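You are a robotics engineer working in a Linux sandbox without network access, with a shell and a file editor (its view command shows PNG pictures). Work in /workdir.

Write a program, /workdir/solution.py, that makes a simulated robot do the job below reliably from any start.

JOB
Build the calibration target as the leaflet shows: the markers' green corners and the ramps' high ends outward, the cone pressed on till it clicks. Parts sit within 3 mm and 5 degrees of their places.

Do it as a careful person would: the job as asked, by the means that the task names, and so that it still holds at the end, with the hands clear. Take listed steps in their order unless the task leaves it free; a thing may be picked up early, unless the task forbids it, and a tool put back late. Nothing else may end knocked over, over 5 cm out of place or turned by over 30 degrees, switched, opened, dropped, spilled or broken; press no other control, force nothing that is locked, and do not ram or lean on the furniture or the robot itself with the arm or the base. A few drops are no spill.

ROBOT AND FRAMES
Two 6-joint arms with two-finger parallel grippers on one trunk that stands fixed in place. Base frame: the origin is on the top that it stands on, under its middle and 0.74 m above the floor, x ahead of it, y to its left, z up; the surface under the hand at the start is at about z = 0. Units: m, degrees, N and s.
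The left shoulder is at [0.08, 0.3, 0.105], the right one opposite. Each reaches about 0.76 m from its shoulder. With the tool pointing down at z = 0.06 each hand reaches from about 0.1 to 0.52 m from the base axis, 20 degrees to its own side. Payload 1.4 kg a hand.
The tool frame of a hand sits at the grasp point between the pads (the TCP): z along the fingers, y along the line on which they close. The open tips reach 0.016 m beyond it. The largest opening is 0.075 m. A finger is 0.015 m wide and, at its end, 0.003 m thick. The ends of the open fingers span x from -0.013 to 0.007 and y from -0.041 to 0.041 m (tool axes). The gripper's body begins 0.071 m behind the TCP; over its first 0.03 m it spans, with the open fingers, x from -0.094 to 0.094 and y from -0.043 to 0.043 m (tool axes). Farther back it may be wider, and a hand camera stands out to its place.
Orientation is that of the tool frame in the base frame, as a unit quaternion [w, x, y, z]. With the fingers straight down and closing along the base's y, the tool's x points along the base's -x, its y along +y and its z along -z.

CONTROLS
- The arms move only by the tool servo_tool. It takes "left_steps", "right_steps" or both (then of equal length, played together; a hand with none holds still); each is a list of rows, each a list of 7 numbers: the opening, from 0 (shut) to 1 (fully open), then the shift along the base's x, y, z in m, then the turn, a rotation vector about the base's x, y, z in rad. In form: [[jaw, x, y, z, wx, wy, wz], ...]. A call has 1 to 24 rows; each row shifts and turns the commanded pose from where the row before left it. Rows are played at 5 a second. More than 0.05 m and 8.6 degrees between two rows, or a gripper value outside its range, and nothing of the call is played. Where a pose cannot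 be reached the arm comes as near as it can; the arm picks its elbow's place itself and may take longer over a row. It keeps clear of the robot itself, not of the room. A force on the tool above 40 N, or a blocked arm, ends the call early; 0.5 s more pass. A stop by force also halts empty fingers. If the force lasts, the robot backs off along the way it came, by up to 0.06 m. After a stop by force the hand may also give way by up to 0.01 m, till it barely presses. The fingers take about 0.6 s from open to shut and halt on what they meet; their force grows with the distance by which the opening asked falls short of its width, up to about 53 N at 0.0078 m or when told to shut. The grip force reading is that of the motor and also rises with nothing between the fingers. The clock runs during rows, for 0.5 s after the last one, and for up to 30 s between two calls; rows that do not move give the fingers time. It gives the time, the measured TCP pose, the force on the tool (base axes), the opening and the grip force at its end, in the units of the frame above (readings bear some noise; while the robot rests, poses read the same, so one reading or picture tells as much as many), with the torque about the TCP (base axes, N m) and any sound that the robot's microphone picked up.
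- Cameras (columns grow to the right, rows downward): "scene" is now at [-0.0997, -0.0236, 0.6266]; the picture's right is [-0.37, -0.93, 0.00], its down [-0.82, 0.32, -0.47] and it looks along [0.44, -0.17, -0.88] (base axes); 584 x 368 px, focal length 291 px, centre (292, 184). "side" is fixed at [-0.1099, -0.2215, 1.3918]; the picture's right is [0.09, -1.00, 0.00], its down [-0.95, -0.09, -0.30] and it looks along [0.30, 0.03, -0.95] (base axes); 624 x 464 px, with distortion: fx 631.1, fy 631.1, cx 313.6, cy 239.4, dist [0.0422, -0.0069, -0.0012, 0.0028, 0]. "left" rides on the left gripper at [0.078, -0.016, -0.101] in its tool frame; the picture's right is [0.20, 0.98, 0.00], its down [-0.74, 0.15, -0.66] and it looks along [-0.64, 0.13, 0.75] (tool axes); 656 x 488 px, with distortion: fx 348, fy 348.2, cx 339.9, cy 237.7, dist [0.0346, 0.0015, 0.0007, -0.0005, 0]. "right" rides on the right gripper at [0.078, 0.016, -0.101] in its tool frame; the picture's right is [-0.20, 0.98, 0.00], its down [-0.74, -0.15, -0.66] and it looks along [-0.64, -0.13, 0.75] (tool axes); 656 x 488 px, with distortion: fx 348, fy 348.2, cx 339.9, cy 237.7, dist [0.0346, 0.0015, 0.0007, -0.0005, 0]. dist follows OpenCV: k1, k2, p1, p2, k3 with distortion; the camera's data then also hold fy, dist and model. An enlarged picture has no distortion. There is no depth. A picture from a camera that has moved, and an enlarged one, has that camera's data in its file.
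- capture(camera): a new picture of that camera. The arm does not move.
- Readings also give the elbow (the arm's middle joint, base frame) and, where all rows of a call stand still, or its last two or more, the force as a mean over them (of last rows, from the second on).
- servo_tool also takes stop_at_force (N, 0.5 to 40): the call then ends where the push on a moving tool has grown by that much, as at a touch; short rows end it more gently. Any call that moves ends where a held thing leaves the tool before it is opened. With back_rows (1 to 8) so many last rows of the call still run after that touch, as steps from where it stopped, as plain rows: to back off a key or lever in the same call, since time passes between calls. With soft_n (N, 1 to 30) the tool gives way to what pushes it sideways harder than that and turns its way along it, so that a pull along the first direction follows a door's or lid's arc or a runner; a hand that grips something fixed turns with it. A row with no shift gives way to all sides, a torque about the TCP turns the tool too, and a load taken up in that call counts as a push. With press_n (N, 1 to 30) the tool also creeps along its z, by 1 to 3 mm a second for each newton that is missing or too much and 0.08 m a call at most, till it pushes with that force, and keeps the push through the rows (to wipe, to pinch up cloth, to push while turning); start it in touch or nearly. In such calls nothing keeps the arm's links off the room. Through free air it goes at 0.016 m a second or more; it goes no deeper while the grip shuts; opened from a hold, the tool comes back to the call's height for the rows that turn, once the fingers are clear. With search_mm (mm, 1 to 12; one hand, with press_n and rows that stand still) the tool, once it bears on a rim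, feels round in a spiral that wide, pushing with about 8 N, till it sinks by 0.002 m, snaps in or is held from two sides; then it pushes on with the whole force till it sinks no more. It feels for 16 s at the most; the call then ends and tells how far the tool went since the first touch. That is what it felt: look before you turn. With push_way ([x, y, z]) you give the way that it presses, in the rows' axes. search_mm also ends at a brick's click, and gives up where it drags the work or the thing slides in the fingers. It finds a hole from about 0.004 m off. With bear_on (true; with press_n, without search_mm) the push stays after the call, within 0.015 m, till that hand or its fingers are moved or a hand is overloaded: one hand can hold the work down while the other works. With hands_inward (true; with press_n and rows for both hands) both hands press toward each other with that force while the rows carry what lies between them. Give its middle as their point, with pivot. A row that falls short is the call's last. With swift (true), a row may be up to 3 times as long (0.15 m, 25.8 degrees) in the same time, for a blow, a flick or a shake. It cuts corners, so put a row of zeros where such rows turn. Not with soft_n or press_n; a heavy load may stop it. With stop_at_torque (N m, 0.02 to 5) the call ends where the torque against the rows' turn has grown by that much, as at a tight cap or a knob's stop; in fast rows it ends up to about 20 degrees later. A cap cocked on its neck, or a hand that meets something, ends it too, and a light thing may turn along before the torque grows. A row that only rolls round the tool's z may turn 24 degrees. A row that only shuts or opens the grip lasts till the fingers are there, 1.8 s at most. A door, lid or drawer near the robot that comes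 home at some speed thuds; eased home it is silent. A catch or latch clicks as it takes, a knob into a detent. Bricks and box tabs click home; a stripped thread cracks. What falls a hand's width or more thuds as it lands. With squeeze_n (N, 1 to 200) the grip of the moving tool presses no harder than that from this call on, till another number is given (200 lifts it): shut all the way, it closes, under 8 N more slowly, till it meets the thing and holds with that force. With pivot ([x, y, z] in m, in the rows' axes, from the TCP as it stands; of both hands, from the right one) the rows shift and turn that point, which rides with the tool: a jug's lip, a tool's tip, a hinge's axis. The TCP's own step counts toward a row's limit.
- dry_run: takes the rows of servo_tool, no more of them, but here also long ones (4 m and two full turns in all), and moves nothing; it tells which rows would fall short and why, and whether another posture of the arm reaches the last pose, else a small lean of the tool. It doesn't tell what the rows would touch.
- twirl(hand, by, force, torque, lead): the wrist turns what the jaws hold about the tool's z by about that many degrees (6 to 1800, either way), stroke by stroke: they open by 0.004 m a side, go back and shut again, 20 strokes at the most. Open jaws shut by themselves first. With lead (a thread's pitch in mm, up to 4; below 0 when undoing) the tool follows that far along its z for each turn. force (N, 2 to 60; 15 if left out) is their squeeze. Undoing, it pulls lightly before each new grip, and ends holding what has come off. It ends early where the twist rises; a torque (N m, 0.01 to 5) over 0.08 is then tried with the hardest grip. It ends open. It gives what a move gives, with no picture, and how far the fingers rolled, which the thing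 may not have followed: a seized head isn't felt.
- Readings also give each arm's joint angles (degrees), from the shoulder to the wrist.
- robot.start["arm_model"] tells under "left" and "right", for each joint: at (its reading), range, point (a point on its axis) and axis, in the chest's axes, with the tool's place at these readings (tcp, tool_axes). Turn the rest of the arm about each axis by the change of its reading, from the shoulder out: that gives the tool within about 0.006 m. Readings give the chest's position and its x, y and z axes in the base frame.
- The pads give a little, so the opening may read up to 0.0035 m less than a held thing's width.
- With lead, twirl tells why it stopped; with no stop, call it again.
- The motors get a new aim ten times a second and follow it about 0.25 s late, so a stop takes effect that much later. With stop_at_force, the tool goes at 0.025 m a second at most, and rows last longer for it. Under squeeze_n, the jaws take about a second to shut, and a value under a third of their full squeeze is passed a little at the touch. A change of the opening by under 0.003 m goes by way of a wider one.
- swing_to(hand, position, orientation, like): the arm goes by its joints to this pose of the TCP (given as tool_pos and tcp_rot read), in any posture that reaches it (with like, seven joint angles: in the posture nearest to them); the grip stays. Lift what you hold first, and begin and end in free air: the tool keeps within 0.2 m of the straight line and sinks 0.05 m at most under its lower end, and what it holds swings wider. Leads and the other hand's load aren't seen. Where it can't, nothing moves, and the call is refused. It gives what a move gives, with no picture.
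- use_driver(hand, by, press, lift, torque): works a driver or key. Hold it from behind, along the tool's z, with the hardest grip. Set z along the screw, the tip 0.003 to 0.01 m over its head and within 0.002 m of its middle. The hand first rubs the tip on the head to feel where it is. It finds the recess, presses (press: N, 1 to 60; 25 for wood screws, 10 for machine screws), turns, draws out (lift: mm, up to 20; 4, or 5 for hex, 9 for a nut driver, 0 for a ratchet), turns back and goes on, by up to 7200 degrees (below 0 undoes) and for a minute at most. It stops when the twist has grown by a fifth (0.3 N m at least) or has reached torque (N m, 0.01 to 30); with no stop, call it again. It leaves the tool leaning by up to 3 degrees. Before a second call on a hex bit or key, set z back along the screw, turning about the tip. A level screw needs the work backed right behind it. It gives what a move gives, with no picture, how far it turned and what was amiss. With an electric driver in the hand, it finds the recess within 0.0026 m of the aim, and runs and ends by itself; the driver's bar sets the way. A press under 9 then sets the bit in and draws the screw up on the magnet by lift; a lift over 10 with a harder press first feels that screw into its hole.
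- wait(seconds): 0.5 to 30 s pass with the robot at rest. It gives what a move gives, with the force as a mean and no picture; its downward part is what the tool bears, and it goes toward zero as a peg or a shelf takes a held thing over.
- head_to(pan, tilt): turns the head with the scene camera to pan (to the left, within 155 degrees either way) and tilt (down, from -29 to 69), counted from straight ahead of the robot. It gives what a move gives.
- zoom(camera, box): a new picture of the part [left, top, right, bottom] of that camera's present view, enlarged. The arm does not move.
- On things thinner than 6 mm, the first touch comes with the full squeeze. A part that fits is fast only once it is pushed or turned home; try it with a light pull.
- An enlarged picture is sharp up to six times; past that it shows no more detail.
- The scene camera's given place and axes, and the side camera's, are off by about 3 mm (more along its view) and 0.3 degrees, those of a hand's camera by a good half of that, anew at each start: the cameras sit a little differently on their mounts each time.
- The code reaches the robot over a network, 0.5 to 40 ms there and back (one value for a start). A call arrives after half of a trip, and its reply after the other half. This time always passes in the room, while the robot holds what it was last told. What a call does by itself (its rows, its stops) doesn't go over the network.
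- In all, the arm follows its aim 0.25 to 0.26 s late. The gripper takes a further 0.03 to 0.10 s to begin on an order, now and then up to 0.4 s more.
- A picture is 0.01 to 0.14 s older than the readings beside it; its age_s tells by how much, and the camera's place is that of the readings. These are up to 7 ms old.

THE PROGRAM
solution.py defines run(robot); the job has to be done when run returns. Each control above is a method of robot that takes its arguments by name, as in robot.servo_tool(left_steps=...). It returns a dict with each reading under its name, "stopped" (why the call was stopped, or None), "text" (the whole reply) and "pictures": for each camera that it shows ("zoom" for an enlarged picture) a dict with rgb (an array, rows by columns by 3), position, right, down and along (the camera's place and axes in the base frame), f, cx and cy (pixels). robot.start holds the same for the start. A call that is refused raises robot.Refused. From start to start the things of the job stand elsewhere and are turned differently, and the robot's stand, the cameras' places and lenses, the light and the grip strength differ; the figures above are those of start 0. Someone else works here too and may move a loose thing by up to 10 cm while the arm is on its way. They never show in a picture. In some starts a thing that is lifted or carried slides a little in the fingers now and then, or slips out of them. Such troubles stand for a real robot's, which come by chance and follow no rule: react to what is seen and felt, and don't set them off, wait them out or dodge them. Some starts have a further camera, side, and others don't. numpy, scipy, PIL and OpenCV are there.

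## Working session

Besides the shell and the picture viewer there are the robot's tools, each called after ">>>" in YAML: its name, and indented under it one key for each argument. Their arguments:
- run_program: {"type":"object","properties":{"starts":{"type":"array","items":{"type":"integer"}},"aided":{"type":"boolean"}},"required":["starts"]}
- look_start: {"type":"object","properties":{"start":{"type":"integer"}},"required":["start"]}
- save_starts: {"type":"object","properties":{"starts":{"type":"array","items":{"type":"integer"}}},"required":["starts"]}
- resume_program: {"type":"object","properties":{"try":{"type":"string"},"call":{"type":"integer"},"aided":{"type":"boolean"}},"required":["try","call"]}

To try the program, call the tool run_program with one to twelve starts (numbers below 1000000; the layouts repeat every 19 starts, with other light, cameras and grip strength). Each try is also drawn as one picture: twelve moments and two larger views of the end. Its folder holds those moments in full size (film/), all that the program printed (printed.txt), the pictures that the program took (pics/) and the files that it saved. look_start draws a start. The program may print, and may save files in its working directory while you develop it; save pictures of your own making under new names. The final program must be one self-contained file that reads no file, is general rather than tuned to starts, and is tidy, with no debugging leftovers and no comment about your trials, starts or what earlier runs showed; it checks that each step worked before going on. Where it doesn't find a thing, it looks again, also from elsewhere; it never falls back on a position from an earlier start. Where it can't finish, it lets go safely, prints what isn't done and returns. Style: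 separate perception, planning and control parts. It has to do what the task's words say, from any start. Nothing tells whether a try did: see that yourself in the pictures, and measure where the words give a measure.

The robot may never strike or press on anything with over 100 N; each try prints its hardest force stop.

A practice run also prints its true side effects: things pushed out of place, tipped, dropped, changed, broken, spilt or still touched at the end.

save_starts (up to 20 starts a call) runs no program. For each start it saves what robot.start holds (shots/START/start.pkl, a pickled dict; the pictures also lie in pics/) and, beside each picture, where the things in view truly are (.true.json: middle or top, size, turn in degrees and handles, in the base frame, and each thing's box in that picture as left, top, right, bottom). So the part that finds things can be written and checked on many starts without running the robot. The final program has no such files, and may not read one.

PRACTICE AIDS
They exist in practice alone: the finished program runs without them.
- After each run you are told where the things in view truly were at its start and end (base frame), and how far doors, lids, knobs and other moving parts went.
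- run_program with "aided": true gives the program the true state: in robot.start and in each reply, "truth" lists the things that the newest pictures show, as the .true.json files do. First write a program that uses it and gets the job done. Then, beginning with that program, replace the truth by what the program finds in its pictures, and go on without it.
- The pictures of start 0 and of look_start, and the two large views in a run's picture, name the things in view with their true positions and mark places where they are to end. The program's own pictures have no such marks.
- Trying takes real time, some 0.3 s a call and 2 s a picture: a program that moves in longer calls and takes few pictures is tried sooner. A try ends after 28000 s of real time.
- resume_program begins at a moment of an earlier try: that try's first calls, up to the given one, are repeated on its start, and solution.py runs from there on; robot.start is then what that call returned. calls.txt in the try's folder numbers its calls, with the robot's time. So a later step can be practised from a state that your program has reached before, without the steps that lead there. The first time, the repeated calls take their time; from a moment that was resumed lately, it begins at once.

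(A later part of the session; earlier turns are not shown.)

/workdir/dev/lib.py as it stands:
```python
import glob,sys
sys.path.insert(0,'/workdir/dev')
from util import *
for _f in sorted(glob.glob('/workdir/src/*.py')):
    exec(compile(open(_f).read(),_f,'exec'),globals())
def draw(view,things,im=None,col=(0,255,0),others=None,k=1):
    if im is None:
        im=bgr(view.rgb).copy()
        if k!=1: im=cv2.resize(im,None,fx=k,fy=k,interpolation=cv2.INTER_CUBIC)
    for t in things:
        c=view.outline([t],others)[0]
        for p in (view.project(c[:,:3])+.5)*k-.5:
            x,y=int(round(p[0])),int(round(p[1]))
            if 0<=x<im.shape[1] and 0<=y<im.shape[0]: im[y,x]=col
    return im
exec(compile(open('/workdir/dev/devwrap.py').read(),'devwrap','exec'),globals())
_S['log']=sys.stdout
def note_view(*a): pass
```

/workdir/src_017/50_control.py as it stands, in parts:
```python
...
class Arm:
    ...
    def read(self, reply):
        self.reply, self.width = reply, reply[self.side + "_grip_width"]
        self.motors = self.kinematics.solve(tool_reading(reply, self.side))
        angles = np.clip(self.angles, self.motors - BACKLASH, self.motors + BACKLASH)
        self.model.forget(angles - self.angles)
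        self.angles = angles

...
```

```bash
cd /workdir && python3 - <<'E'
import glob,re,collections,numpy as np
ok=collections.defaultdict(list);bad=[];load=collections.defaultdict(list)
for f in sorted(glob.glob('runs/01[0-8]*/log.txt')):
    L=open(f).read().splitlines()
    for i,l in enumerate(L):
        m=re.match(r'(\d+) \d+s   see (.*?) 1 step (\[.*?\]) sd0 ([\d.]+) .* e([\d.]+) c([\d.]+) s([\d.]+)',l)
        if not m or any(k in m[2] for k in('tray','plate','stand','finger')): continue
        e,c,s=map(float,m.group(5,6,7));q=e*c*min(1,.4+s)
        inhand=m[4] in('1.40','2.90','4.30','8.70','11.60','23.10') and s<1
        if 'not where it was' in L[i+1]: bad.append((f[5:17],m[1],m[2],round(q,2),e,c,s,m[3]))
        elif not inhand: ok[m[2]].append((round(q,2),f[5:17],m[1]))
for k,v in ok.items(): print(k,len(v),sorted(v)[:5])
for b in bad: print(*b)
E
```

```text
spindle 171 [(0.4, '016_start8/l', '54'), (0.42, '014_start50/', '27'), (0.42, '014_start50/', '29'), (0.44, '011_start6/l', '100'), (0.44, '013_start38/', '28')]
large step disc 165 [(0.66, '018_start69/', '57'), (0.7, '011_start12/', '56'), (0.71, '013_start40/', '56'), (0.71, '015_start11/', '87'), (0.72, '010_start12/', '57')]
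medium step disc 165 [(0.49, '014_start54/', '100'), (0.52, '013_start42/', '198'), (0.55, '013_start39/', '127'), (0.55, '014_start52/', '109'), (0.56, '010_start14/', '125')]
small step disc 155 [(0.55, '015_start11/', '261'), (0.57, '015_start11/', '241'), (0.58, '010_start15/', '110'), (0.58, '012_start14/', '222'), (0.58, '013_start38/', '140')]
cone 203 [(0.44, '012_start2/l', '189'), (0.45, '012_start2/l', '213'), (0.46, '012_start2/l', '195'), (0.47, '012_start2/l', '159'), (0.49, '016_start11/', '295')]
red ball post 360 [(0.45, '011_start17/', '350'), (0.51, '012_start8/l', '430'), (0.51, '013_start39/', '295'), (0.51, '016_start11/', '320'), (0.52, '013_start39/', '204')]
yellow ball post 398 [(0.42, '014_start51/', '275'), (0.43, '011_start1/l', '633'), (0.43, '018_start69/', '252'), (0.45, '011_start1/l', '594'), (0.45, '013_start40/', '203')]
blue ball post 338 [(0.49, '015_start11/', '503'), (0.52, '015_start13/', '527'), (0.53, '015_start11/', '498'), (0.54, '011_start1/l', '491'), (0.54, '011_start12/', '541')]
corner marker 944 [(0.4, '011_start17/', '727'), (0.41, '011_start12/', '878'), (0.41, '015_start1/l', '744'), (0.42, '011_start12/', '960'), (0.42, '011_start12/', '962')]
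ramp block 473 [(0.49, '016_start11/', '1044'), (0.53, '016_start11/', '1074'), (0.55, '013_start38/', '490'), (0.56, '016_start11/', '1076'), (0.58, '010_start14/', '478')]
010_start12/ 148 cone 0.0 0.01 0.0 1.0 [-0.59 0.01 -0.24 0.02 0.07 -0.00]
010_start13/ 398 corner marker 0.13 0.13 1.0 1.0 [-3.10 -0.67 -2.78 3.93 -1.19 -1.09]
010_start15/ 419 corner marker 0.28 0.28 1.0 1.0 [-2.30 0.51 -0.47 -4.42 -0.97 0.93]
010_start15/ 521 corner marker 0.27 0.27 1.0 0.99 [-0.47 -1.53 0.70 20.83 9.28 0.10]
010_start15/ 538 corner marker 0.26 0.26 1.0 1.0 [2.94 2.76 -0.53 10.33 0.93 -1.67]
010_start15/ 559 corner marker 0.38 0.38 1.0 1.0 [-1.52 0.77 -0.42 -4.65 -0.80 0.28]
010_start15/ 576 corner marker 0.25 0.25 1.0 1.0 [0.90 2.56 0.73 10.98 0.28 0.16]
010_start16/ 389 ramp block 0.18 0.19 0.96 0.89 [-2.76 4.26 0.03 -0.01 0.00 -0.79]
010_start18/ 406 ramp block 0.2 0.21 0.96 0.89 [-2.85 4.78 0.11 -0.03 0.03 -1.96]
010_start203 122 small step disc 0.01 0.01 1.0 1.0 [0.11 1.60 0.05 -0.01 0.01 0.00]
010_start203 403 ramp block 0.2 0.21 0.96 0.89 [-3.16 4.86 0.10 -0.03 0.02 -2.01]
011_start1/l 402 yellow ball post 0.1 0.17 0.61 1.0 [0.77 0.51 0.22 -0.14 1.53 0.00]
011_start1/l 681 yellow ball post 0.08 0.11 0.71 0.97 [0.52 -1.47 0.12 1.02 0.51 0.00]
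011_start1/l 750 yellow ball post 0.07 0.13 0.56 1.0 [0.15 -3.72 0.11 2.71 0.03 0.01]
011_start1/l 862 yellow ball post 0.06 0.11 0.5 1.0 [0.07 0.36 0.00 0.00 0.00 0.48]
011_start12/ 84 large step disc 0.26 0.26 1.0 0.85 [5.34 -2.47 5.74 -0.25 1.39 0.13]
011_start12/ 1044 corner marker 0.37 0.47 0.78 1.0 [0.10 0.29 0.34 -0.02 -0.03 -0.23]
011_start12/ 1073 corner marker 0.37 0.49 0.76 1.0 [0.90 -0.18 0.27 -0.08 -0.09 -0.15]
011_start12/ 1105 corner marker 0.38 0.48 0.79 1.0 [2.36 -0.29 0.76 -0.13 -0.09 -0.29]
011_start17/ 659 corner marker 0.38 0.48 0.79 1.0 [0.86 1.15 0.02 0.00 -0.00 0.17]
011_start17/ 706 corner marker 0.39 0.49 0.79 1.0 [0.60 0.75 0.04 -0.00 0.00 -0.27]
011_start17/ 771 corner marker 0.29 0.58 0.5 1.0 [-0.32 0.38 0.23 0.01 0.07 0.67]
011_start6/l 65 spindle 0.34 0.37 0.92 0.88 [-0.92 -0.98 0.57 -0.00 -0.01 -2.52]
011_start6/l 81 spindle 0.32 0.35 0.91 1.0 [0.59 -0.18 -0.32 0.00 0.02 -0.33]
011_start6/l 1220 blue ball post 0.03 0.06 0.5 1.0 [-2.77 -0.02 0.20 -0.05 4.36 0.00]
011_start6/l 1336 corner marker 0.36 0.37 1.0 0.56 [-0.44 -0.07 0.09 0.21 -0.25 -0.13]
011_start6/l 1626 corner marker 0.33 0.33 1.0 1.0 [0.99 0.38 0.28 -3.99 -7.65 0.25]
011_start6/l 1646 corner marker 0.34 0.69 0.5 1.0 [-0.07 -0.49 -0.22 0.03 0.09 -0.08]
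012_start16/ 866 corner marker 0.4 0.4 1.0 1.0 [1.17 0.73 0.92 0.93 -0.75 -0.84]
012_start16/ 949 corner marker 0.25 0.25 1.0 1.0 [-1.54 -0.44 1.03 -2.60 3.69 2.11]
012_start16/ 967 corner marker 0.38 0.5 0.75 0.89 [0.65 0.49 1.02 0.09 -0.33 -0.15]
012_start2/l 132 cone 0.0 0.01 0.0 1.0 [-1.15 0.37 -0.12 0.00 0.01 0.00]
012_start8/l 834 corner marker 0.25 0.25 1.0 1.0 [-0.56 -0.64 1.70 1.14 0.00 0.97]
013_start39/ 50 large step disc 0.02 0.02 1.0 1.0 [0.92 1.72 0.19 -0.01 0.02 0.00]
013_start42/ 103 medium step disc 0.01 0.01 1.0 1.0 [-0.98 -2.48 -0.01 -0.01 0.01 -0.00]
014_start57/ 82 medium step disc 0.0 0.0 1.0 1.0 [-0.43 0.22 -0.01 -0.00 0.01 0.00]
015_start1/l 752 corner marker 0.07 0.2 0.35 1.0 [-0.19 -2.59 0.52 2.02 -7.33 -0.78]
015_start1/l 768 corner marker 0.27 0.27 1.0 1.0 [2.24 2.90 -1.25 -3.67 -1.86 0.02]
015_start1/l 784 corner marker 0.27 0.27 1.0 1.0 [2.11 7.49 -2.78 -2.30 0.75 1.20]
015_start11/ 114 large step disc 0.29 0.29 1.0 1.0 [0.49 -0.59 -0.09 -0.03 -0.07 -0.00]
015_start11/ 132 large step disc 0.27 0.27 1.0 1.0 [0.40 -0.61 -0.47 -0.04 -0.07 -0.00]
015_start11/ 761 corner marker 0.28 0.5 1.0 0.15 [0.06 0.38 0.05 0.00 -0.00 0.08]
015_start11/ 782 corner marker 0.21 0.37 1.0 0.16 [-0.06 0.16 -0.02 0.01 0.00 0.72]
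015_start13/ 506 blue ball post 0.32 0.32 1.0 1.0 [-0.56 -5.96 0.30 0.13 -0.06 0.06]
015_start5/l 57 large step disc 0.03 0.03 1.0 1.0 [1.52 -0.29 0.41 -0.01 -0.03 0.00]
016_start16/ 152 small step disc 0.0 0.0 1.0 1.0 [-0.28 -0.96 0.01 -0.00 0.00 -0.00]
016_start3/l 1088 ramp block 0.23 0.24 0.94 1.0 [1.05 -2.04 -0.22 3.24 1.39 0.02]
018_start69/ 125 small step disc 0.0 0.0 1.0 1.0 [-0.03 -0.12 -0.01 0.00 -0.00 -0.00]
018_start69/ 333 yellow ball post 0.39 0.4 0.97 1.0 [0.82 -1.40 -0.01 -0.03 0.01 -0.00]
```

```bash
cd /workdir && awk '$1>=614 && $1<=753' runs/016_start3/log.txt | grep -vE " (move|wrench|rest|seated\?|search|bench|found|thing|plate|tightness|path height) " | cut -c1-200 | head -70; cat src/40_planning.py | sed -n 85,232p
```

```text
614 1102s   see ramp block 1 step [1.04 0.25 -1.52 -0.12 0.75 -0.04] sd0 2.90 sd [0.16 0.07 0.24 0.26 0.24 0.29] e0.69 c1.00 s0.93
614 1102s lifted 0.0246
614 1102s   TRUTH ramp block mine-true [-0.4 -0. 1.00] tilt 1 1.30 yaw -90.00 -90.00 [0.225 -0.563 0.052]
614 1102s LANDING 1.59 [0.2847 -0.0875 0.026] [0. 0. 1.00]
614 1102s DROP ramp block at row 0, column 2
615 1106s REPLY {'heard': 'thud'}
616 1108s TEXT 91]
616 1108s SETBACK the right arm stopped short: practice drop 
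631 1118s INSPECT ramp block [0.2163 -0.3782 0.0091] right 2.24
633 1143s identify [[[0.2163 -0.3782 0.0091] [0.5 0. -0.87] False 0.70] [[0.2163 -0.3782 0.0091] [0.5 0. -0.87] False 0.70] [[0.2167 -0.3783 0.0091] [0.5 0. -0.87] False 0.70]]
634 1143s   see ramp block 1 step [0.66 -0.49 0.06 -0.03 0.03 -0.39] sd0 4.30 sd [0.12 0.16 0.26 0.13 0.13 0.42] e0.76 c0.95 s1.00
634 1143s costs [[inf] [inf]]
634 1143s PLAN ramp block at row 0, column 2 right cost 83.90 from [0.2118 -0.3794 0.0181] tilt 3 q [-35.55 -8.83 137.33 51.23 89.43 40.90] real 2219
636 1168s identify [[[0.217 -0.3786 0.0091] [0.5 0. -0.87] False 0.72] [[0.2165 -0.3779 0.0091] [0.5 0. -0.87] False 0.72] [[0.217 -0.3786 0.0091] [0.5 0. -0.87] False 0.72]]
637 1168s   see ramp block 1 step [-0.07 0.04 0.09 -0.01 0.03 -0.03] sd0 4.30 sd [0.10 0.15 0.22 0.13 0.12 0.42] e0.73 c1.00 s1.00
639 1187s   see ramp block 1 step [-0.90 0.24 0.12 -0.04 0.04 -0.11] sd0 2.20 sd [0.08 0.17 0.21 0.13 0.13 0.36] e0.78 c1.00 s0.98
640 1189s grasp error [0.05 -0.30 0.89 -0.08 -0.28 0.07]
641 1190s closed 0.0419 57.70 [3.28 -0.68 -6.09 -0.18 -0.47 0.28]
641 1190s   TRUTH ramp block mine-true [0.80 1.00 -3.90] tilt 159 150.00 yaw -165.00 -171.90 [0.216 -0.376 0.013]
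643 1192s   see ramp block 1 step [-1.10 -0.59 -3.81 0.11 -1.57 0.06] sd0 2.90 sd [0.52 0.23 0.73 0.61 0.63 0.67] e0.09 c0.76 s0.88
644 1192s   see ramp block 1 step [1.48 4.19 -2.54 5.64 6.31 -5.37] sd0 8.70 sd [0.33 0.13 0.47 0.82 0.64 0.48] e0.16 c0.89 s0.94
645 1192s   see ramp block 1 step [0.29 3.18 -0.17 18.67 0.68 -6.74] sd0 23.10 sd [0.19 0.05 0.30 0.24 0.26 0.24] e0.71 c1.00 s0.92
645 1192s lifted 0.0255
645 1192s   TRUTH ramp block mine-true [-0. 0.70 0.5] tilt 168 168.70 yaw -165.00 -165.10 [0.217 -0.375 0.033]
645 1192s LANDING 42.71 [0.4165 -0.5461 0.0327] [0. 0.682 -0.73]
648 1211s   see ramp block 1 step [0.35 0.20 -0.22 0.75 -0.23 -0.00] sd0 2.90 sd [0.14 0.04 0.21 0.14 0.20 0.17] e0.66 c1.00 s0.91
649 1211s   see block tray 1 step [0.00 0.00 0.00 0.00 0.00 0.00] sd0 2.60 sd [1.45 1.64 1.47 0.32 0.30 0.28] e0.00 c0.00 s0.00
649 1211s   TRUTH ramp block mine-true [-0.1 2.40 -2.00] tilt 137 137.00 yaw -31.00 -30.60 [0.419 -0.54 0.039]
651 1212s   see ramp block 1 step [0.01 0.01 -0.00 0.07 -0.04 -0.01] sd0 1.40 sd [0.13 0.04 0.19 0.13 0.19 0.15] e0.68 c1.00 s0.91
652 1212s   see block tray 1 step [0.05 -0.13 0.02 -0.01 0.01 0.06] sd0 2.60 sd [0.31 1.54 1.44 0.32 0.30 0.18] e0.99 c1.00 s0.08
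652 1212s   TRUTH ramp block mine-true [0.3 2.70 -1.70] tilt 137 137.40 yaw -30.00 -30.00 [0.418 -0.538 0.031]
652 1212s align error [2.54 -0.99 -4.20 0.29 -0.35 0.09]
654 1214s   see ramp block 1 step [0.02 0.00 -0.04 0.06 -0.03 -0.03] sd0 1.40 sd [0.13 0.04 0.20 0.13 0.19 0.15] e0.68 c1.00 s0.91
655 1214s   see block tray 1 step [-0.26 -0.02 0.02 -0.00 0.00 0.00] sd0 2.20 sd [0.66 1.54 1.44 0.32 0.30 0.21] e0.00 c0.00 s0.00
655 1214s   TRUTH ramp block mine-true [-0.2 1.20 -1.70] tilt 137 137.20 yaw -30.00 -29.80 [0.42 -0.536 0.03]
655 1214s align error [1.03 -1.44 -3.25 -0.02 -0.42 -0.09]
657 1215s   see ramp block 1 step [-0.01 -0.00 0.04 0.04 0.02 0.03] sd0 1.40 sd [0.13 0.04 0.20 0.13 0.19 0.15] e0.68 c1.00 s0.91
658 1215s   see block tray 1 step [0.00 0.00 0.00 0.00 0.00 0.00] sd0 2.20 sd [0.68 1.55 1.45 0.32 0.30 0.22] e0.00 c0.00 s0.00
658 1215s   TRUTH ramp block mine-true [0.1 2.70 -1.80] tilt 137 137.10 yaw -30.00 -30.00 [0.422 -0.54 0.03]
658 1215s align error [-1.20 0.97 -3.14 0.21 0.09 0.06]
660 1216s   see ramp block 1 step [-0.01 0.02 0.03 0.05 0.01 0.00] sd0 1.40 sd [0.13 0.04 0.20 0.13 0.19 0.15] e0.68 c1.00 s0.91
661 1216s   see block tray 1 step [-0.20 -0.09 -0.01 -0.01 0.00 0.03] sd0 2.20 sd [0.29 1.52 1.44 0.32 0.30 0.18] e0.98 c1.00 s0.06
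661 1216s   TRUTH ramp block mine-true [-0.70 3.00 -1.60] tilt 137 136.90 yaw -30.00 -30.10 [0.42 -0.538 0.03]
661 1216s align error [1.53 -1.28 -3.25 -0.28 -0.29 0.18]
662 1217s insert error [1.05 0.84 1.60 0.15 0.20 0.17] [0.4 -0.1 2.30]
662 1217s   TRUTH ramp block mine-true [-0.1 1.80 -1.50] tilt 137 137.00 yaw -30.00 -30.10 [0.42 -0.539 0.025]
664 1218s   see ramp block 1 step [-0.02 0.00 0.04 0.05 -0.01 0.00] sd0 1.40 sd [0.13 0.04 0.20 0.13 0.18 0.15] e0.68 c1.00 s0.91
665 1218s   see block tray 1 step [-0.10 -0.08 -0.02 -0.01 0.00 0.04] sd0 2.20 sd [0.32 1.51 1.44 0.32 0.30 0.16] e0.98 c1.00 s0.07
665 1218s   TRUTH ramp block mine-true [-0.3 2.20 -0.70] tilt 137 137.00 yaw -30.00 -30.20 [0.42 -0.539 0.025]
665 1218s set True [1.27 0.51 0.86 0.10 0.18 0.23]
667 1222s INSPECT ramp block [0.42 -0.54 0.0251] right 2.51
669 1226s   see block tray 1 step [-0.64 0.18 0.06 0.01 0.03 -0.03] sd0 2.50 sd [0.40 0.92 1.20 0.25 0.25 0.25] e0.98 c1.00 s0.09
669 1226s identify [[[0.42 -0.54 0.0251] [0. 0.682 -0.73] False 0.0106] [[0.4288 -0.539 0.0091] [0.5 0. -0.87] False 0.73] [[0.4184 -0.5195 0.0199] [0.5895 0.4192 0.6904] True 0.4411]]
670 1226s   see block tray 1 step [0.34 -0.75 0.24 -0.03 0.01 0.00] sd0 1.70 sd [0.38 0.93 1.19 0.25 0.25 0.24] e0.72 c1.00 s0.10
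670 1226s   see ramp block 1 step [0.19 -0.49 -1.01 -0.10 0.16 -0.02] sd0 4.50 sd [0.37 0.28 0.64 0.23 0.23 0.43] e0.72 c1.00 s1.00
670 1226s costs [[inf] [inf]]
670 1226s PLAN ramp block at row 0, column 2 right cost 72.54 from [0.4321 -0.5432 0.0181] tilt -40 q [-34.19 39.43 74.55 55.85 93.32 27.10] real 2392
672 1251s   see block tray 1 step [0.05 0.23 -0.06 -0.04 0.01 -0.07] sd0 2.20 sd [0.50 0.96 0.94 0.23 0.23 0.20] e0.94 c1.00 s0.17
672 1251s identify [[[0.429 -0.539 0.0091] [0.5 -0. -0.87] False 0.74] [[0.4287 -0.5386 0.0091] [0.5 0. -0.87] False 0.74] [[0.429 -0.539 0.0091] [0.5 -0. -0.87] False 0.74]]
673 1251s   see block tray 1 step [-0.16 -0.47 0.28 -0.04 0.02 -0.05] sd0 1.60 sd [0.49 0.96 0.93 0.23 0.23 0.19] e0.69 c1.00 s0.17
673 1251s   see ramp block 1 step [-0.17 0.31 -0.87 -0.11 0.13 0.27] sd0 4.40 sd [0.15 0.30 0.43 0.21 0.21 0.37] e0.75 c0.96 s1.00
675 1270s   see block tray 1 step [0.13 0.37 -0.43 -0.03 -0.03 -0.06] sd0 1.60 sd [0.47 0.91 0.73 0.21 0.22 0.20] e0.91 c1.00 s0.13
675 1270s   see ramp block 1 step [-0.30 0.50 -0.94 -0.06 0.21 0.09] sd0 2.40 sd [0.15 0.28 0.30 0.19 0.19 0.34] e0.75 c1.00 s1.00
676 1272s grasp error [-1.13 0.68 -0.65 0.29 0.23 0.16]
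677 1273s grasp error [-0.99 0.51 -0.41 0.21 0.15 0.21]
678 1274s closed 0.0274 58.00 [-0.59 0.25 -0.65 0.16 0.06 0.20]
678 1274s   TRUTH ramp block mine-true [1.10 2.20 0.1] tilt 150 150.00 yaw -61.00 -53.30 [0.429 -0.536 0.009]
680 1276s   see ramp block 1 step [-1.27 0.68 1.45 -0.41 -1.68 1.02] sd0 2.90 sd [0.44 0.17 0.50 0.60 0.56 0.77] e0.14 c0.91 s0.83
681 1276s   see ramp block 1 step [0.66 0.30 -0.53 0.86 0.32 7.96] sd0 8.70 sd [0.17 0.08 0.22 0.34 0.29 0.24] e0.68 c1.00 s0.85
681 1276s lifted 0.0196
        room = arm.kinematics.room(angles).min(0) / DEG
        posture = np.interp(room, [0, 2.5, 5, 10, 20, 40], [25, 4, 1.8, 0.7, 0.25, 0], left=np.inf)
        roll, bank, lean = angles[0, :, 5], tools[:, 2, 1], np.arccos(-tools[:, 2, 2].clip(-1))
        posture += 0.2 * roll ** 2 + 40 * bank ** 2 + (lean / (28 * DEG)) ** 2
        posture += 30 * (norm((tools[:, :3, 3] - arm.partner.kinematics.base)[:, :2]) < BERTH)
        for balked in arm.balked:
            posture += 20 * (norm(tools[:, :3, 3] - balked[:3, 3]) < 20 * MM) * (tools[:, :3, 0] @ balked[:3, 0] > 0.9)
        kept = terrain.clearance(tools[room >= 0], points, landing=True)
        in_sight = terrain.clearance(tools[room >= 0], np.linspace(focus * EZ, arm.shape.camera, 30)[9:])
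        posture[room >= 0] += np.array([np.inf, 16, 6, 2, 0.6, 0])[kept] + np.array([8, 7, 5, 3, 1, 0])[in_sight]
        costs[usable] = posture
    return costs


def lookout(arm, terrain, point):
    """The best tool pose from which to look at a point, and its cost."""
    options = []
    for distance in np.array([60, 90, 130]) * MM:
        tools = pose_of(point, hand_turns(np.arange(-20, 51, 10) * DEG)).reshape(-1, 4, 4) @ pose_of(-distance * EZ)
        costs = landing_costs(arm, terrain, tools, FULL_OPENING, 0, distance) + distance / (30 * MM)
        options.append((costs.min(), tools[costs.argmin()]))
    return min(options, key=lambda option: option[0])


def pinches(arm, terrain, part, gap=4 * MM):
    """Plans to pinch a hemmed-in part by any of its pieces, only to get it into the open."""
    turns = hand_turns(np.arange(-40, 41, 10) * DEG)
    for solid in part.kind.solids + [Solid(part.kind.corners)]:
        centre, closings = apply(part.pose, solid.balance()), turns[0, :, :, 1]
        corners = apply(part.pose, solid.corners) - centre
        tips = pose_of(np.outer([-0.35, 0.05, 0.3, 0.6], EZ) * corners[:, 2].max() - TIP * EZ)
        spans = corners @ closings.T
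        widths = np.ptp(spans, axis=0)
        before, after = np.roll(widths, 1), np.roll(widths, -1)
        steady = (widths < np.minimum(before, after)) | (np.abs(after - before) < 0.08 * widths)
        for k in np.flatnonzero(steady & (widths > 8 * MM) & (widths < FULL_OPENING - 2 * gap)):
            tools = pose_of(centre + closings[k] * (spans[:, k].max() - widths[k] / 2), turns[:, k, None]) @ tips
            opening, squint = widths[k] + 2 * gap, np.log(widths[k] / widths.min())
            costs = landing_costs(arm, terrain, tools, opening, HOVER) + [20, 8, 3, 0] + 20 * squint + DESPERATE
            grasp = inverse(part.pose) @ tools.reshape(-1, 4, 4)[costs.argmin()]
            yield Plan(costs.min(), arm, part, grasp, opening, EMPTY)


def stops_for(kind, goal, terrain):
    """Where a part can be put down to be taken anew: on the free table, or turned in its seat.

    A stop is a list: the pose in which the part rests, and any from which it tips into that one.
    """
    ways = [[pose_of(rotation=rot(yaw * EZ)) @ pose for pose in [rest, *kind.brinks(rest)]]
            for rest in kind.rests(12)[:1 if kind in DISCS else None]
            for yaw in (YAWS[::2] if kind.symmetry or rest[2, 2] < 0.99 else [0]) if rest[2, 2] > -0.7]
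    spots = np.array(list(itertools.product(np.arange(0.15, 0.46, 0.03), np.arange(-0.6, 0.25, 0.03), [0])))
    spots = scattered(spots[terrain.room_around(spots) > kind.radius + 25 * MM], 40)
    few = scattered(spots, 9)
    stops = [[shifted(pose, spot) for pose in way] for way in ways
             for spot in (spots if way[0][2, 2] > 0.99 and not kind.symmetry else few)]
    return stops + [[goal @ pose_of(rotation=rot(yaw * EZ))] for yaw in YAWS[6::6] if kind.symmetry]


def scattered(points, count):
    """So many of the points, spread evenly over the area that they cover."""
    centres = kmeans2(points, thinned(points, count), minit="matrix")[0] if len(points) > count else points
    return points[[norm(points - centre).argmin() for centre in centres]]


class Route:
    """The ways for a part to get to its goal: directly, or put down and taken anew at stops."""

    def __init__(self, terrains, kind, goal, stops=()):
        self.terrains, self.kind, self.poses = terrains, kind, [goal, *itertools.chain(*stops)]
        self.rises = [kind.depth + 15 * MM] + [HOVER] * (len(self.poses) - 1)
        self.setting = {}
        for arm, grip in itertools.product(terrains, kind.holds):
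            costs = np.array([self.costs(arm, grip, pose, rise) for pose, rise in zip(self.poses, self.rises)])
            self.setting[arm, grip] = costs if kind.symmetry else costs.min(2, keepdims=True)
        tipping = np.hstack([[0]] + [range(len(stop)) for stop in stops])
        self.remaining = np.r_[0, np.full(len(self.poses) - 1, np.inf)]
        for costs in list(self.setting.values()) * 4:
            from_rest = (costs + self.onward(costs)).min((1, 2))[np.arange(len(tipping)) - tipping]
            self.remaining = np.minimum(self.remaining, from_rest + REGRASP * (1 + tipping / 2))

    def costs(self, arm, grip, pose, rise):
        """The costs of holding the part so at a pose; a kind's first holds are the firmest."""
        tools = pose @ grasps_for(grip)
        return landing_costs(arm, self.terrains[arm], tools, grip.width + 2 * GAP, rise) + self.kind.holds.index(grip)

    def onward(self, costs):
        """For each grasp, the cost of the cheapest way on from holding the part so."""
        return (costs + self.remaining[:, None, None]).min(0)

    def taking(self, part):
        """The plan for taking the part as it lies."""
        plans = []
        for (arm, grip), setting in self.setting.items():
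            totals = (self.costs(arm, grip, part.pose, HOVER) + self.onward(setting)).ravel()
            grasp = grasps_for(grip).reshape(-1, 4, 4)[totals.argmin()]
            plans.append(Plan(totals.min(), arm, part, grasp, grip.width + 2 * GAP, grip.width - 5 * MM))
        return min(plans, key=lambda plan: plan.cost)

    def landing(self, arm):
        """Where an arm best sets down the part as it lies in its fingers: the cost and the pose."""
        spins = pose_of(rotation=rot(YAWS[:1 if self.kind.symmetry else None, None] * EZ))
        options = []
        for pose, rise, remaining in zip(self.poses, self.rises, self.remaining):
            tools = shifted(pose @ spins @ inverse(arm.held.pose), 3 * MM * EZ)
            costs = landing_costs(arm, self.terrains[arm], tools, arm.width + GAP, rise - 10 * MM) + remaining
            options.append((costs.min(), pose @ spins[costs.argmin()]))
        return min(options, key=lambda option: option[0])


def ladder(arm, terrain, points, tool):
    """Joint angles that raise the tool rung by rung, leaning it outward where the wrist needs that."""
    rises, leans = np.arange(0, 0.26, 0.01), np.arange(0, 60, 1.5) * DEG
    outward = np.cross(unit((tool[:3, 3] - arm.kinematics.base) * [1, 1, 0]), EZ)
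    tools = pose_of(tool[:3, 3] + rises[:, None, None] * EZ, rot(leans[:, None] * outward) @ tool[:3, :3])
    angles = arm.model.solve(tools)
    usable = arm.kinematics.room(angles) > 2 * DEG
    usable[0, 0] = True
    chosen = np.arange(len(rises)), usable.argmax(1)
    kept = terrain.clearance(tools[chosen], points)
    fine = usable.any(1) & ((kept >= min(3, kept[0])) | (chosen[1] == 0))
    return angles[chosen][np.logical_and.accumulate(fine)]


def between(start, end, spacing=2 * DEG):
    return np.linspace(start, end, int(np.abs(end - start).max() / spacing) + 2)


def travel_path(arm, terrain, points, goal):
    """Joint angles that take the hand up, across at the lowest safe height, and down to a goal."""
    start = arm.tool
    up, down = [ladder(arm, terrain, points, tool) for tool in (start, goal)]
    drawn_in = np.array([0, -5, 95, 65, 90, 0]) * DEG
    options = []
    for detour, height in itertools.product((0, 0.5, 1), np.arange(min(start[2, 3], goal[2, 3]), 0.26, 0.01)):
        a, b = [rungs[:1 + max(0, round((height - tool[2, 3]) / 0.01))] for rungs, tool in ((up, start), (down, goal))]
        vias = [q + detour * (drawn_in - q) * [0, 1, 1, 1, 1, 0] for q in np.linspace(a[-1], b[-1], 6)[[1, 4]]]
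        across = np.vstack([between(p, q) for p, q in zip([a[-1], *vias], [*vias, b[-1]])])
        kept = terrain.clearance(arm.model.tool(across), points)
        if kept.min() >= min(2, kept[0], kept[-1]):
            options.append((np.sum((len(Terrain.MARGINS) - kept) ** 3), np.vstack([a, across, b[::-1]])))
        if kept.min() == len(Terrain.MARGINS):
            note("path height", height, "detour", detour)  #D
            break
    if not options:
        raise Trouble("there is no free path for the hand")
    note("tightness", min(option[0] for option in options))  #D
    return min(options, key=lambda option: option[0])[1]
```

```bash
cd /workdir && awk '$1>=681 && $1<=753' runs/016_start3/log.txt | grep -E "PLAN|LANDING|SETBACK|lifted|TRUTH|INSPECT" | cut -c1-200; sed -n 1,85p src/40_planning.py; grep -h -A0 -E "PLAN ramp|LANDING" runs/016_start16/log.txt | tail -9 | cut -c1-200;  grep -h -A0 -E "PLAN ramp|LANDING" runs/016_start3/log.txt | tail -8 | cut -c1-200; python3 dev/drops.py 013 | cut -c1-150 | grep -v END | grep -v ==;  python3 dev/drops.py 014 | cut -c1-150 | grep -v END | grep -v ==
```

```text
681 1276s lifted 0.0196
681 1276s   TRUTH ramp block mine-true [1.60 2.80 0.80] tilt 149 149.20 yaw -62.00 -61.20 [0.427 -0.535 0.028]
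681 1276s LANDING inf [0.2847 -0.0875 0.026] [0. 0. 1.00]
685 1292s SETBACK the ramp block had to be put aside 
699 1301s INSPECT ramp block [0.3981 -0.2999 0.0199] right 2.34
703 1328s PLAN ramp block at row 0, column 2 right cost 75.21 from [0.4159 -0.3038 0.0181] tilt -30 q [-0.62 28.91 92.30 57.93 88.90 0.98] real 2603
711 1368s   TRUTH ramp block mine-true [0.70 0.80 0.1] tilt 150 150.00 yaw 0. -2.60 [0.411 -0.3 0.009]
713 1369s lifted 0.0206
713 1369s   TRUTH ramp block mine-true [-0.1 0.70 0.80] tilt 149 148.80 yaw 0. -0.2 [0.412 -0.3 0.029]
713 1369s LANDING inf [0.2847 -0.0875 0.026] [0. 0. 1.00]
717 1383s SETBACK the ramp block had to be put aside 
731 1392s INSPECT ramp block [0.4156 -0.2995 0.0091] right 2.24
735 1419s PLAN ramp block at row 0, column 2 right cost 82.23 from [0.4214 -0.2999 0.0181] tilt -40 q [-0.17 21.63 102.84 44.51 88.97 1.47] real 2814
743 1469s   TRUTH ramp block mine-true [0. 0.3 0.1] tilt 150 150.00 yaw 1.00 2.10 [0.416 -0.296 0.009]
745 1470s lifted 0.0209
745 1470s   TRUTH ramp block mine-true [-0.4 0.6 1.00] tilt 150 149.40 yaw 1.00 1.20 [0.416 -0.296 0.029]
745 1470s LANDING inf [0.2847 -0.0875 0.026] [0. 0. 1.00]
749 1485s SETBACK the ramp block had to be put aside 
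# ======================================================================================
# Planning: grasps, and paths that keep clear of the things
# ======================================================================================

YAWS = np.arange(0, 360, 15) * DEG
TILTS = np.arange(-175, 181, 5) * DEG
GAP = 6 * MM            # between an open finger and the part
HOVER = 35 * MM         # how far above its goal a hand stops to look
BERTH = 0.17            # how far a hand should stay from the other arm's base
REGRASP = 8             # the cost of putting a part down on its way
AWKWARD = 14            # a plan that costs more is worth that
DESPERATE = 65          # the cost of a grasp with no plan beyond it

# How an arm takes a part: the tool's pose in the part's frame, how wide the fingers open, and the
# least width at which they have to stop.
Plan = namedtuple("Plan", "cost arm part grasp opening least")


class Terrain:
    """The things as a map of heights; whatever clears it can also rise straight up."""

    CELL, CORNER, SIZE = 2 * MM, (-0.35, -0.95), (600, 900)
    MARGINS = np.array([2, 4, 8, 12, 20]) * MM

    def __init__(self, things):
        heights = np.zeros(self.SIZE, np.float32)
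        for thing in things:
            for solid in thing.kind.solids:
                rows, columns = self.cells(apply(thing.pose, solid.corners))
                window = np.s_[rows.min():rows.max() + 1, columns.min():columns.max() + 1]
                xy = np.moveaxis(np.mgrid[window], 0, -1) * self.CELL + self.CORNER
                heights[window] = np.maximum(heights[window], solid.top(xy, thing.pose))
        self.layers = [cv2.dilate(heights, cv2.getStructuringElement(cv2.MORPH_ELLIPSE, (size, size)))
                       for size in 2 * np.int32(self.MARGINS / self.CELL + 0.5) + 1]

    def cells(self, points):
        return tuple(((points[..., k] - self.CORNER[k]) / self.CELL + 0.5).clip(0, self.SIZE[k] - 1).astype(np.int32)
                     for k in (0, 1))

    def room_around(self, points):
        """How far the table is free around points."""
        return self.CELL * cv2.distanceTransform(np.uint8(self.layers[0] == 0), cv2.DIST_L2, 5)[self.cells(points)]

    def clearance(self, tools, points, landing=False):
        """For each tool pose, how many of the margins its points keep.

        When `landing`, the fingertips need no margin beneath them.
        """
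        share = np.clip((TIP - 3 * MM - points[:, 2]) / (80 * MM), 0, 1) if landing else np.ones(len(points))
        tools = np.float32(tools)
        placed = np.float32(points) @ tools[:, :3, :3].transpose(0, 2, 1) + tools[:, None, :3, 3]
        tool, point = np.nonzero(placed[..., 2] < self.layers[-1][self.cells(placed)] + self.MARGINS[-1])
        close, kept = placed[tool, point], np.full(len(tools), len(self.MARGINS))
        cells = self.cells(close)
        for layer, margin in zip(self.layers, self.MARGINS):
            kept[tool[close[:, 2] < layer[cells] + margin * share[point] + 0.5 * MM]] -= 1
        return kept


def hand_turns(tilts):
    return rot(YAWS[:, None] * EZ) @ rot(-tilts[:, None, None] * EY) @ DOWN


@functools.lru_cache(None)
def grasps_for(grip):
    """Tool poses in a part's frame, by tilt and yaw."""
    tilts = TILTS[np.abs(TILTS) <= grip.tilt]
    reach = (grip.height - grip.floor - 6.5 * MM * np.abs(np.sin(tilts))) / np.abs(np.cos(tilts))
    reach = np.clip(reach, -MM, grip.reach)
    contact = np.c_[-reach / 5, 0 * reach, TIP - reach]
    turns = hand_turns(tilts)[:, np.isin(np.round(YAWS / DEG), grip.yaws or range(360))]
    return pose_of(grip.height * EZ - (turns @ contact[:, None, :, None])[..., 0], turns)


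def landing_costs(arm, terrain, tools, opening, rise, focus=TIP):
    """How awkward tool poses are: how the hand leans, how cramped the arm is there and `rise`
    above, and how closely the camera's view of the point `focus` ahead passes other things."""
    costs = np.full(tools.shape[:-2], np.inf)
    points = arm.shape.points(opening)
    lowest = (tools[..., 2, :3] @ points[::8].T).min(-1) + tools[..., 2, 3]
    usable = (tools[..., 2, 2] < -0.2) & (np.abs(tools[..., 2, 1]) < 0.5) & (lowest > 0)
    if usable.any():
        tools = tools[usable]
        angles = arm.model.solve(np.stack([tools, shifted(tools, rise * EZ)]))
        room = arm.kinematics.room(angles).min(0) / DEG
1082 1897s LANDING 40.94 [0.429 -0.5948 0.0139] [0. 1.00 0.]
--
1103 1924s PLAN ramp block at row 0, column -2 right cost 31.14 from [0.4308 -0.5937 0.0139] tilt -45 q [-50.83 38.97 78.77 52.42 45.47 -80.07] real 3919
--
1112 1971s LANDING 19.27 [0.42 -0.57 0.011] [0. 0. 1.00]
--
1134 2004s PLAN ramp block at row 0, column -2 right cost 2.09 from [0.4221 -0.5705 0.011] tilt 10 q [-35.81 41.84 67.48 61.42 83.63 -38.03] real 4074
--
1144 2049s LANDING 1.29 [0.2827 -0.32 0.026] [0. 0. 1.00]
--
1141 2416s PLAN ramp block at row 0, column -2 right cost 27.79 from [0.4551 -0.4972 0.0139] tilt 50 q [-46.71 53.16 65.60 74.13 51.39 69.63] real 4820
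--
1150 2459s LANDING 15.59 [0.42 -0.6 0.011] [0. 0. 1.00]
--
1174 2484s PLAN ramp block at row 0, column -2 right cost 2.39 from [0.4223 -0.6016 0.011] tilt -5 q [-46.85 43.06 67.48 67.20 84.53 104.12] real 4942
--
1186 2527s LANDING 1.13 [0.2844 -0.3195 0.026] [0. 0. 1.00]
  50 (no drop) large step disc at row 0, column 0 | gone@50 Pr1 => OK
  39 (no drop) spindle at row 0, column 0 | inhand?@39 => OK
  103 (no drop) medium step disc at row 0, column 0 | gone@103 Pl4 => OK
  474 (no drop) corner marker at row -1, column 2 | slipped@474 left@475 Pr2 => OK
  130 (no drop) small step disc at row 0, column 0 | left@130 Pr3 => OK
  67 (no drop) large step disc at row 0, column 0 | left@67 Pr1 => OK
  294 (no drop) cone at row 0, column 0 | nogo@294 => OK
  379 (no drop) corner marker at row -1, column 2 | left@379 Pr39 reach@413 Pl15x2 Pl4 => OK
  358 (no drop) corner marker at row 1, column 2 | slipped@358 left@359 Pr6 => OK
  498 (no drop) ramp block at row 0, column 2 | left@498 Pr89 Pr23 Pr2 slipped@595 left@596 Pr39 reach@628 Pr42 Pr23 Pr2 => OK
  82 (no drop) medium step disc at row 0, column 0 | gone@82 Pl4 => OK
  341 (no drop) corner marker at row 1, column 2 | left@341 Pr5 => OK
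```

```bash
cd /workdir && rm -f view/*; ls runs/016_start3/pics | grep -v json | awk -F_ '$1>=520 && $1<=570' | tr '\n' ' '; cat dev/ov.py | head -40; ls dev
```

```text
521_right.png 522_right.png 524_right.png 530_zoom.png 531_zoom.png 532_zoom.png 535_zoom.png 536_zoom.png 537_zoom.png 542_scene.png 543_zoom.png 544_zoom.png 545_zoom.png 546_zoom.png 547_zoom.png 548_zoom.png 549_zoom.png 550_zoom.png 551_zoom.png 554_zoom.png 555_zoom.png 556_zoom.png 557_right.png 559_zoom.png 560_zoom.png 561_zoom.png 562_right.png 565_zoom.png 566_zoom.png 567_zoom.png 568_right.png 570_zoom.png # overlay: python3 dev/ov.py rundir out cols scale n1 n2 ...
import sys,os,json;sys.path.insert(0,'/workdir/dev')
from lib import *
KINDS={k.name:k for k in [PLATE,LEAFLET,PALM]+TRAYS+PART_KINDS};KINDS['finger1']=FINGERS[1];KINDS['finger-1']=FINGERS[-1]
def picfiles(run):
    calls=[l.split() for l in open(run+'/calls.txt')];ns=[int(c[0]) for c in calls if c[3] in('capture','zoom')]
    fs=sorted([f for f in glob.glob(run+'/pics/*.png')+glob.glob(run+'/pics/*.jpg') if not os.path.basename(f).startswith('000')],key=lambda f:int(os.path.basename(f).split('_')[0]))
    return dict(zip(ns,fs))
def unpack(ts): return [Thing(KINDS[n],p) for n,p in ts if n in KINDS]
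def viewof(d,files):
    v=View(dict(rgb=bgr(cv2.imread(files[d['n']])),position=d['pose'][:3,3],right=d['pose'][:3,0],down=d['pose'][:3,1],along=d['pose'][:3,2],f=d['focal'][0],fy=d['focal'][1],cx=d['middle'][0]+.5,cy=d['middle'][1]+.5,dist=d['dist']))
    return v
if __name__=='__main__':
    run=sys.argv[1];L=load(run+'/log.pkl');F=picfiles(run);ims=[];labs=[]
    for n in map(int,sys.argv[5:]):
        im=cv2.imread(F[n])
        for d in L['views']:
            if d['n']==n: im=draw(viewof(d,F),moved(unpack(d['things']),d['match'][0],d['pivot']),im,others=unpack(d['others']))
        ims.append(im);labs.append(str(n))
    mont(ims,sys.argv[2],int(sys.argv[3]),float(sys.argv[4]),labs)
an1.py
an10.py
an11.py
an12.py
an13.pkl
an13.py
an14.py
an15.py
an16.py
an17.py
an2.py
an3.py
an4.py
an5.py
an6.py
an7.py
an8.py
an9.py
b_cone.py
b_parts.py
b_plate.py
base0.py
build.py
bundle.py
devwrap.py
drops.py
ends.py
explore3.py
final_017.py
fit0.py
h_drop.py
idm.py
kin0.py
lib.py
mont.py
ov.py
sol_008.py
sub.py
t_aside.py
t_astray.py
t_bw.py
t_fix.py
t_id.py
t_kin.py
t_lie.py
t_mask.py
t_mem.py
t_path.py
t_pinch.py
t_plan.py
t_q.py
t_r.py
t_search.py
t_seq.py
t_sp.py
t_wide.py
unused.py
util.py
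x_fric.py
```

```bash
cd /workdir && cat dev/lib.py; cat dev/t_pinch.py; cat dev/t_seq.py; python3 dev/ov.py runs/016_start3 view/m.png 3 1 489 493 495 514 529 582
```

```text
import glob,sys
sys.path.insert(0,'/workdir/dev')
from util import *
for _f in sorted(glob.glob('/workdir/src/*.py')):
    exec(compile(open(_f).read(),_f,'exec'),globals())
def draw(view,things,im=None,col=(0,255,0),others=None,k=1):
    if im is None:
        im=bgr(view.rgb).copy()
        if k!=1: im=cv2.resize(im,None,fx=k,fy=k,interpolation=cv2.INTER_CUBIC)
    for t in things:
        c=view.outline([t],others)[0]
        for p in (view.project(c[:,:3])+.5)*k-.5:
            x,y=int(round(p[0])),int(round(p[1]))
            if 0<=x<im.shape[1] and 0<=y<im.shape[0]: im[y,x]=col
    return im
exec(compile(open('/workdir/dev/devwrap.py').read(),'devwrap','exec'),globals())
_S['log']=sys.stdout
def note_view(*a): pass
from t_path import *
lib._S['log']=open('/dev/null','w');ims=[]
for run,n in (('011_start12',342),('011_start12',1170),('011_start6',855),('011_start6',1717),('011_start6',411)):
    job,L=state('../runs/'+run,n);s=[s for s in L['surveys'] if s['n']==n][0];v=sv('../runs/'+run,s)
    p=[p for p in job.bench.parts if p.pose[2,2]<.9 and (n!=1717 or p.kind is RAMP)][-1];t0=time.time()
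    pl=min([q for a,T in job.terrains().items() for q in pinches(a,T,p)],key=lambda q:q.cost)
    print(p.kind.name,round(pl.cost,1),pl.arm.side,round(pl.width,3),np.round(apply(pl.grasp,TIP*EZ),3),round(time.time()-t0,1))
    ims.append(crop(v,p.centre,fingers_at(p.pose@pl.grasp,pl.width+2*pl.gap),.06,240))
mont(ims,'../view/a.png',5,1,None)
job,L=state('../runs/011_start12',1675);s=[s for s in L['surveys'] if s['n']==1675][0];v=sv('../runs/011_start12',s);a=job.arms[0];b=job.bench
print(show(search(v,RAMP,WIDE_AREA,b.supports,b.things(*b.supports)+a.in_the_picture()+a.own_bulk(),1,True)[:3]))
# replay head search + identify sequences offline: python3 t_seq.py RUNGLOB [kind regex]
import sys,time;sys.path.insert(0,'/workdir/dev')
from t_id import *
lib._S['log']=open('/dev/null','w')
def tr(L,t,truth):
    if t.kind is CONE: return f"up{t.pose[2,2]:.1f}{'L'*t.leaning}"
    xs=[x for x in truth if NAME[t.kind.name.split()[0]] in x['name']]
    if not xs: return '?'
    x=min(xs,key=lambda x:err(L,t,x)[0]);e=err(L,t,x);a=e[1] if t.kind not in DISCS else min(e[1],180-e[1])
    if t.kind.symmetry and abs(t.pose[2,0])<.9: a=max(a,abs((np.arctan2(-t.pose[1,0],-t.pose[0,0])/DEG-x['yaw']+180)%360-180))
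    return ('ok' if e[0]<9 and a<10 else f"BAD({e[0]:.0f},{a:.0f})")+'L'*t.leaning
for run in sorted(glob.glob(f'/workdir/runs/{sys.argv[1]}')):
    L=load(run+'/log.pkl');F=picfiles(run);S=L['surveys'];first=sv(run,S[0]);log=open(run+'/log.txt').read().splitlines()
    for i,s in enumerate(S[1:-1],1):
        if not os.path.exists(f"{run}/v{s['n']:04d}_survey.jpg"): continue
        why=[l for l in log if ' SETBACK ' in l and int(l.split()[0])<s['n']]
        if not why or not('practice' in why[-1] or 'cone is not' in why[-1]) or s['n']-int(why[-1].split()[0])>25: continue
        m=[re.search(r'search (.*) False',l) for l in log if l.startswith(f"{s['n']} ") and ' False [' in l]
        kind=KINDS[m[0][1]]
        if len(sys.argv)>2 and not re.search(sys.argv[2],kind.name): continue
        th=unpack(s['things']);sup=[t for t in th if t.kind in [PLATE]+TRAYS]
        ins=[l for l in log if l.startswith(f"{s['n']} ") and ' INSPECT ' in l];c=None
        if ins:
            c=np.array([float(x) for x in re.search(r'\[([^\]]*)\]',ins[0])[1].split()]);th=[t for t in th if norm(t.centre-c)>1e-3]
        arms=[Kinematics(L['start']['arm_model'][a],L['start']['chest position']).body([w for w in L['wrench'] if w['side']==a and w['n']<=s['n']][-1]['motors']) for a in ('left','right')]
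        oth=[t for t in th if t not in sup]+arms;v=sv(run,s);v.compare(first);t0=time.time()
        f=search(v,kind,WORK_AREA,sup,oth)
        if not f or credit(*f[0])<FOUND: f=search(v,kind,WIDE_AREA,sup,oth,1,True)
        out=[run[-8:],s['n'],kind.name]
        if not f: print(*out,'nothing');continue
        part=f[0][0];part.astray=True;part.sightings=[(v,sup+oth)];out+=[f"H {tr(L,part,s['truth'])} {credit(*f[0]):.2f} {time.time()-t0:.0f}s"]
        end=min([int(l.split()[0]) for l in log if (' closed ' in l or 'SETBACK' in l) and int(l.split()[0])>s['n']]+[9999])
        for s2 in [x for x in S[i+1:] if x['n']<end and os.path.exists(f"{run}/v{x['n']:04d}_identify.jpg")][:int(os.environ.get('N',2))]:
            if c is None or norm(c-part.centre)>.04: break
            d=[d for d in L['views'] if d['n']==s2['n']+1 and d['things'][0][0]==kind.name][0];v2=viewof(d,F);o2=[o for o in unpack(d['others']) if o.kind not in [PLATE]+TRAYS]
            finds=[part]+[t for t,_ in search(v2,kind,[(m-.03,m+.03) for m in part.centre[:2]],sup,o2,astray=True)[:7]]
            part.sightings=part.sightings[-3:]+[(v2,sup+o2)];sc=[corroboration(t,part.sightings) for t in finds]
            t=finds[np.argmax(sc)] if max(sc)>.015+sc[0] else part;part.pose,part.leaning=t.pose,t.leaning
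            rival=max([x for x,u in zip(sc,finds) if not lies_at(u,t.pose,.012,20*DEG)]+[0])
            out+=[f"| {tr(L,part,s2['truth'])} {max(sc):.2f}/{rival:.2f}"]
        print(*out,f"{time.time()-t0:.0f}s",flush=True)
```

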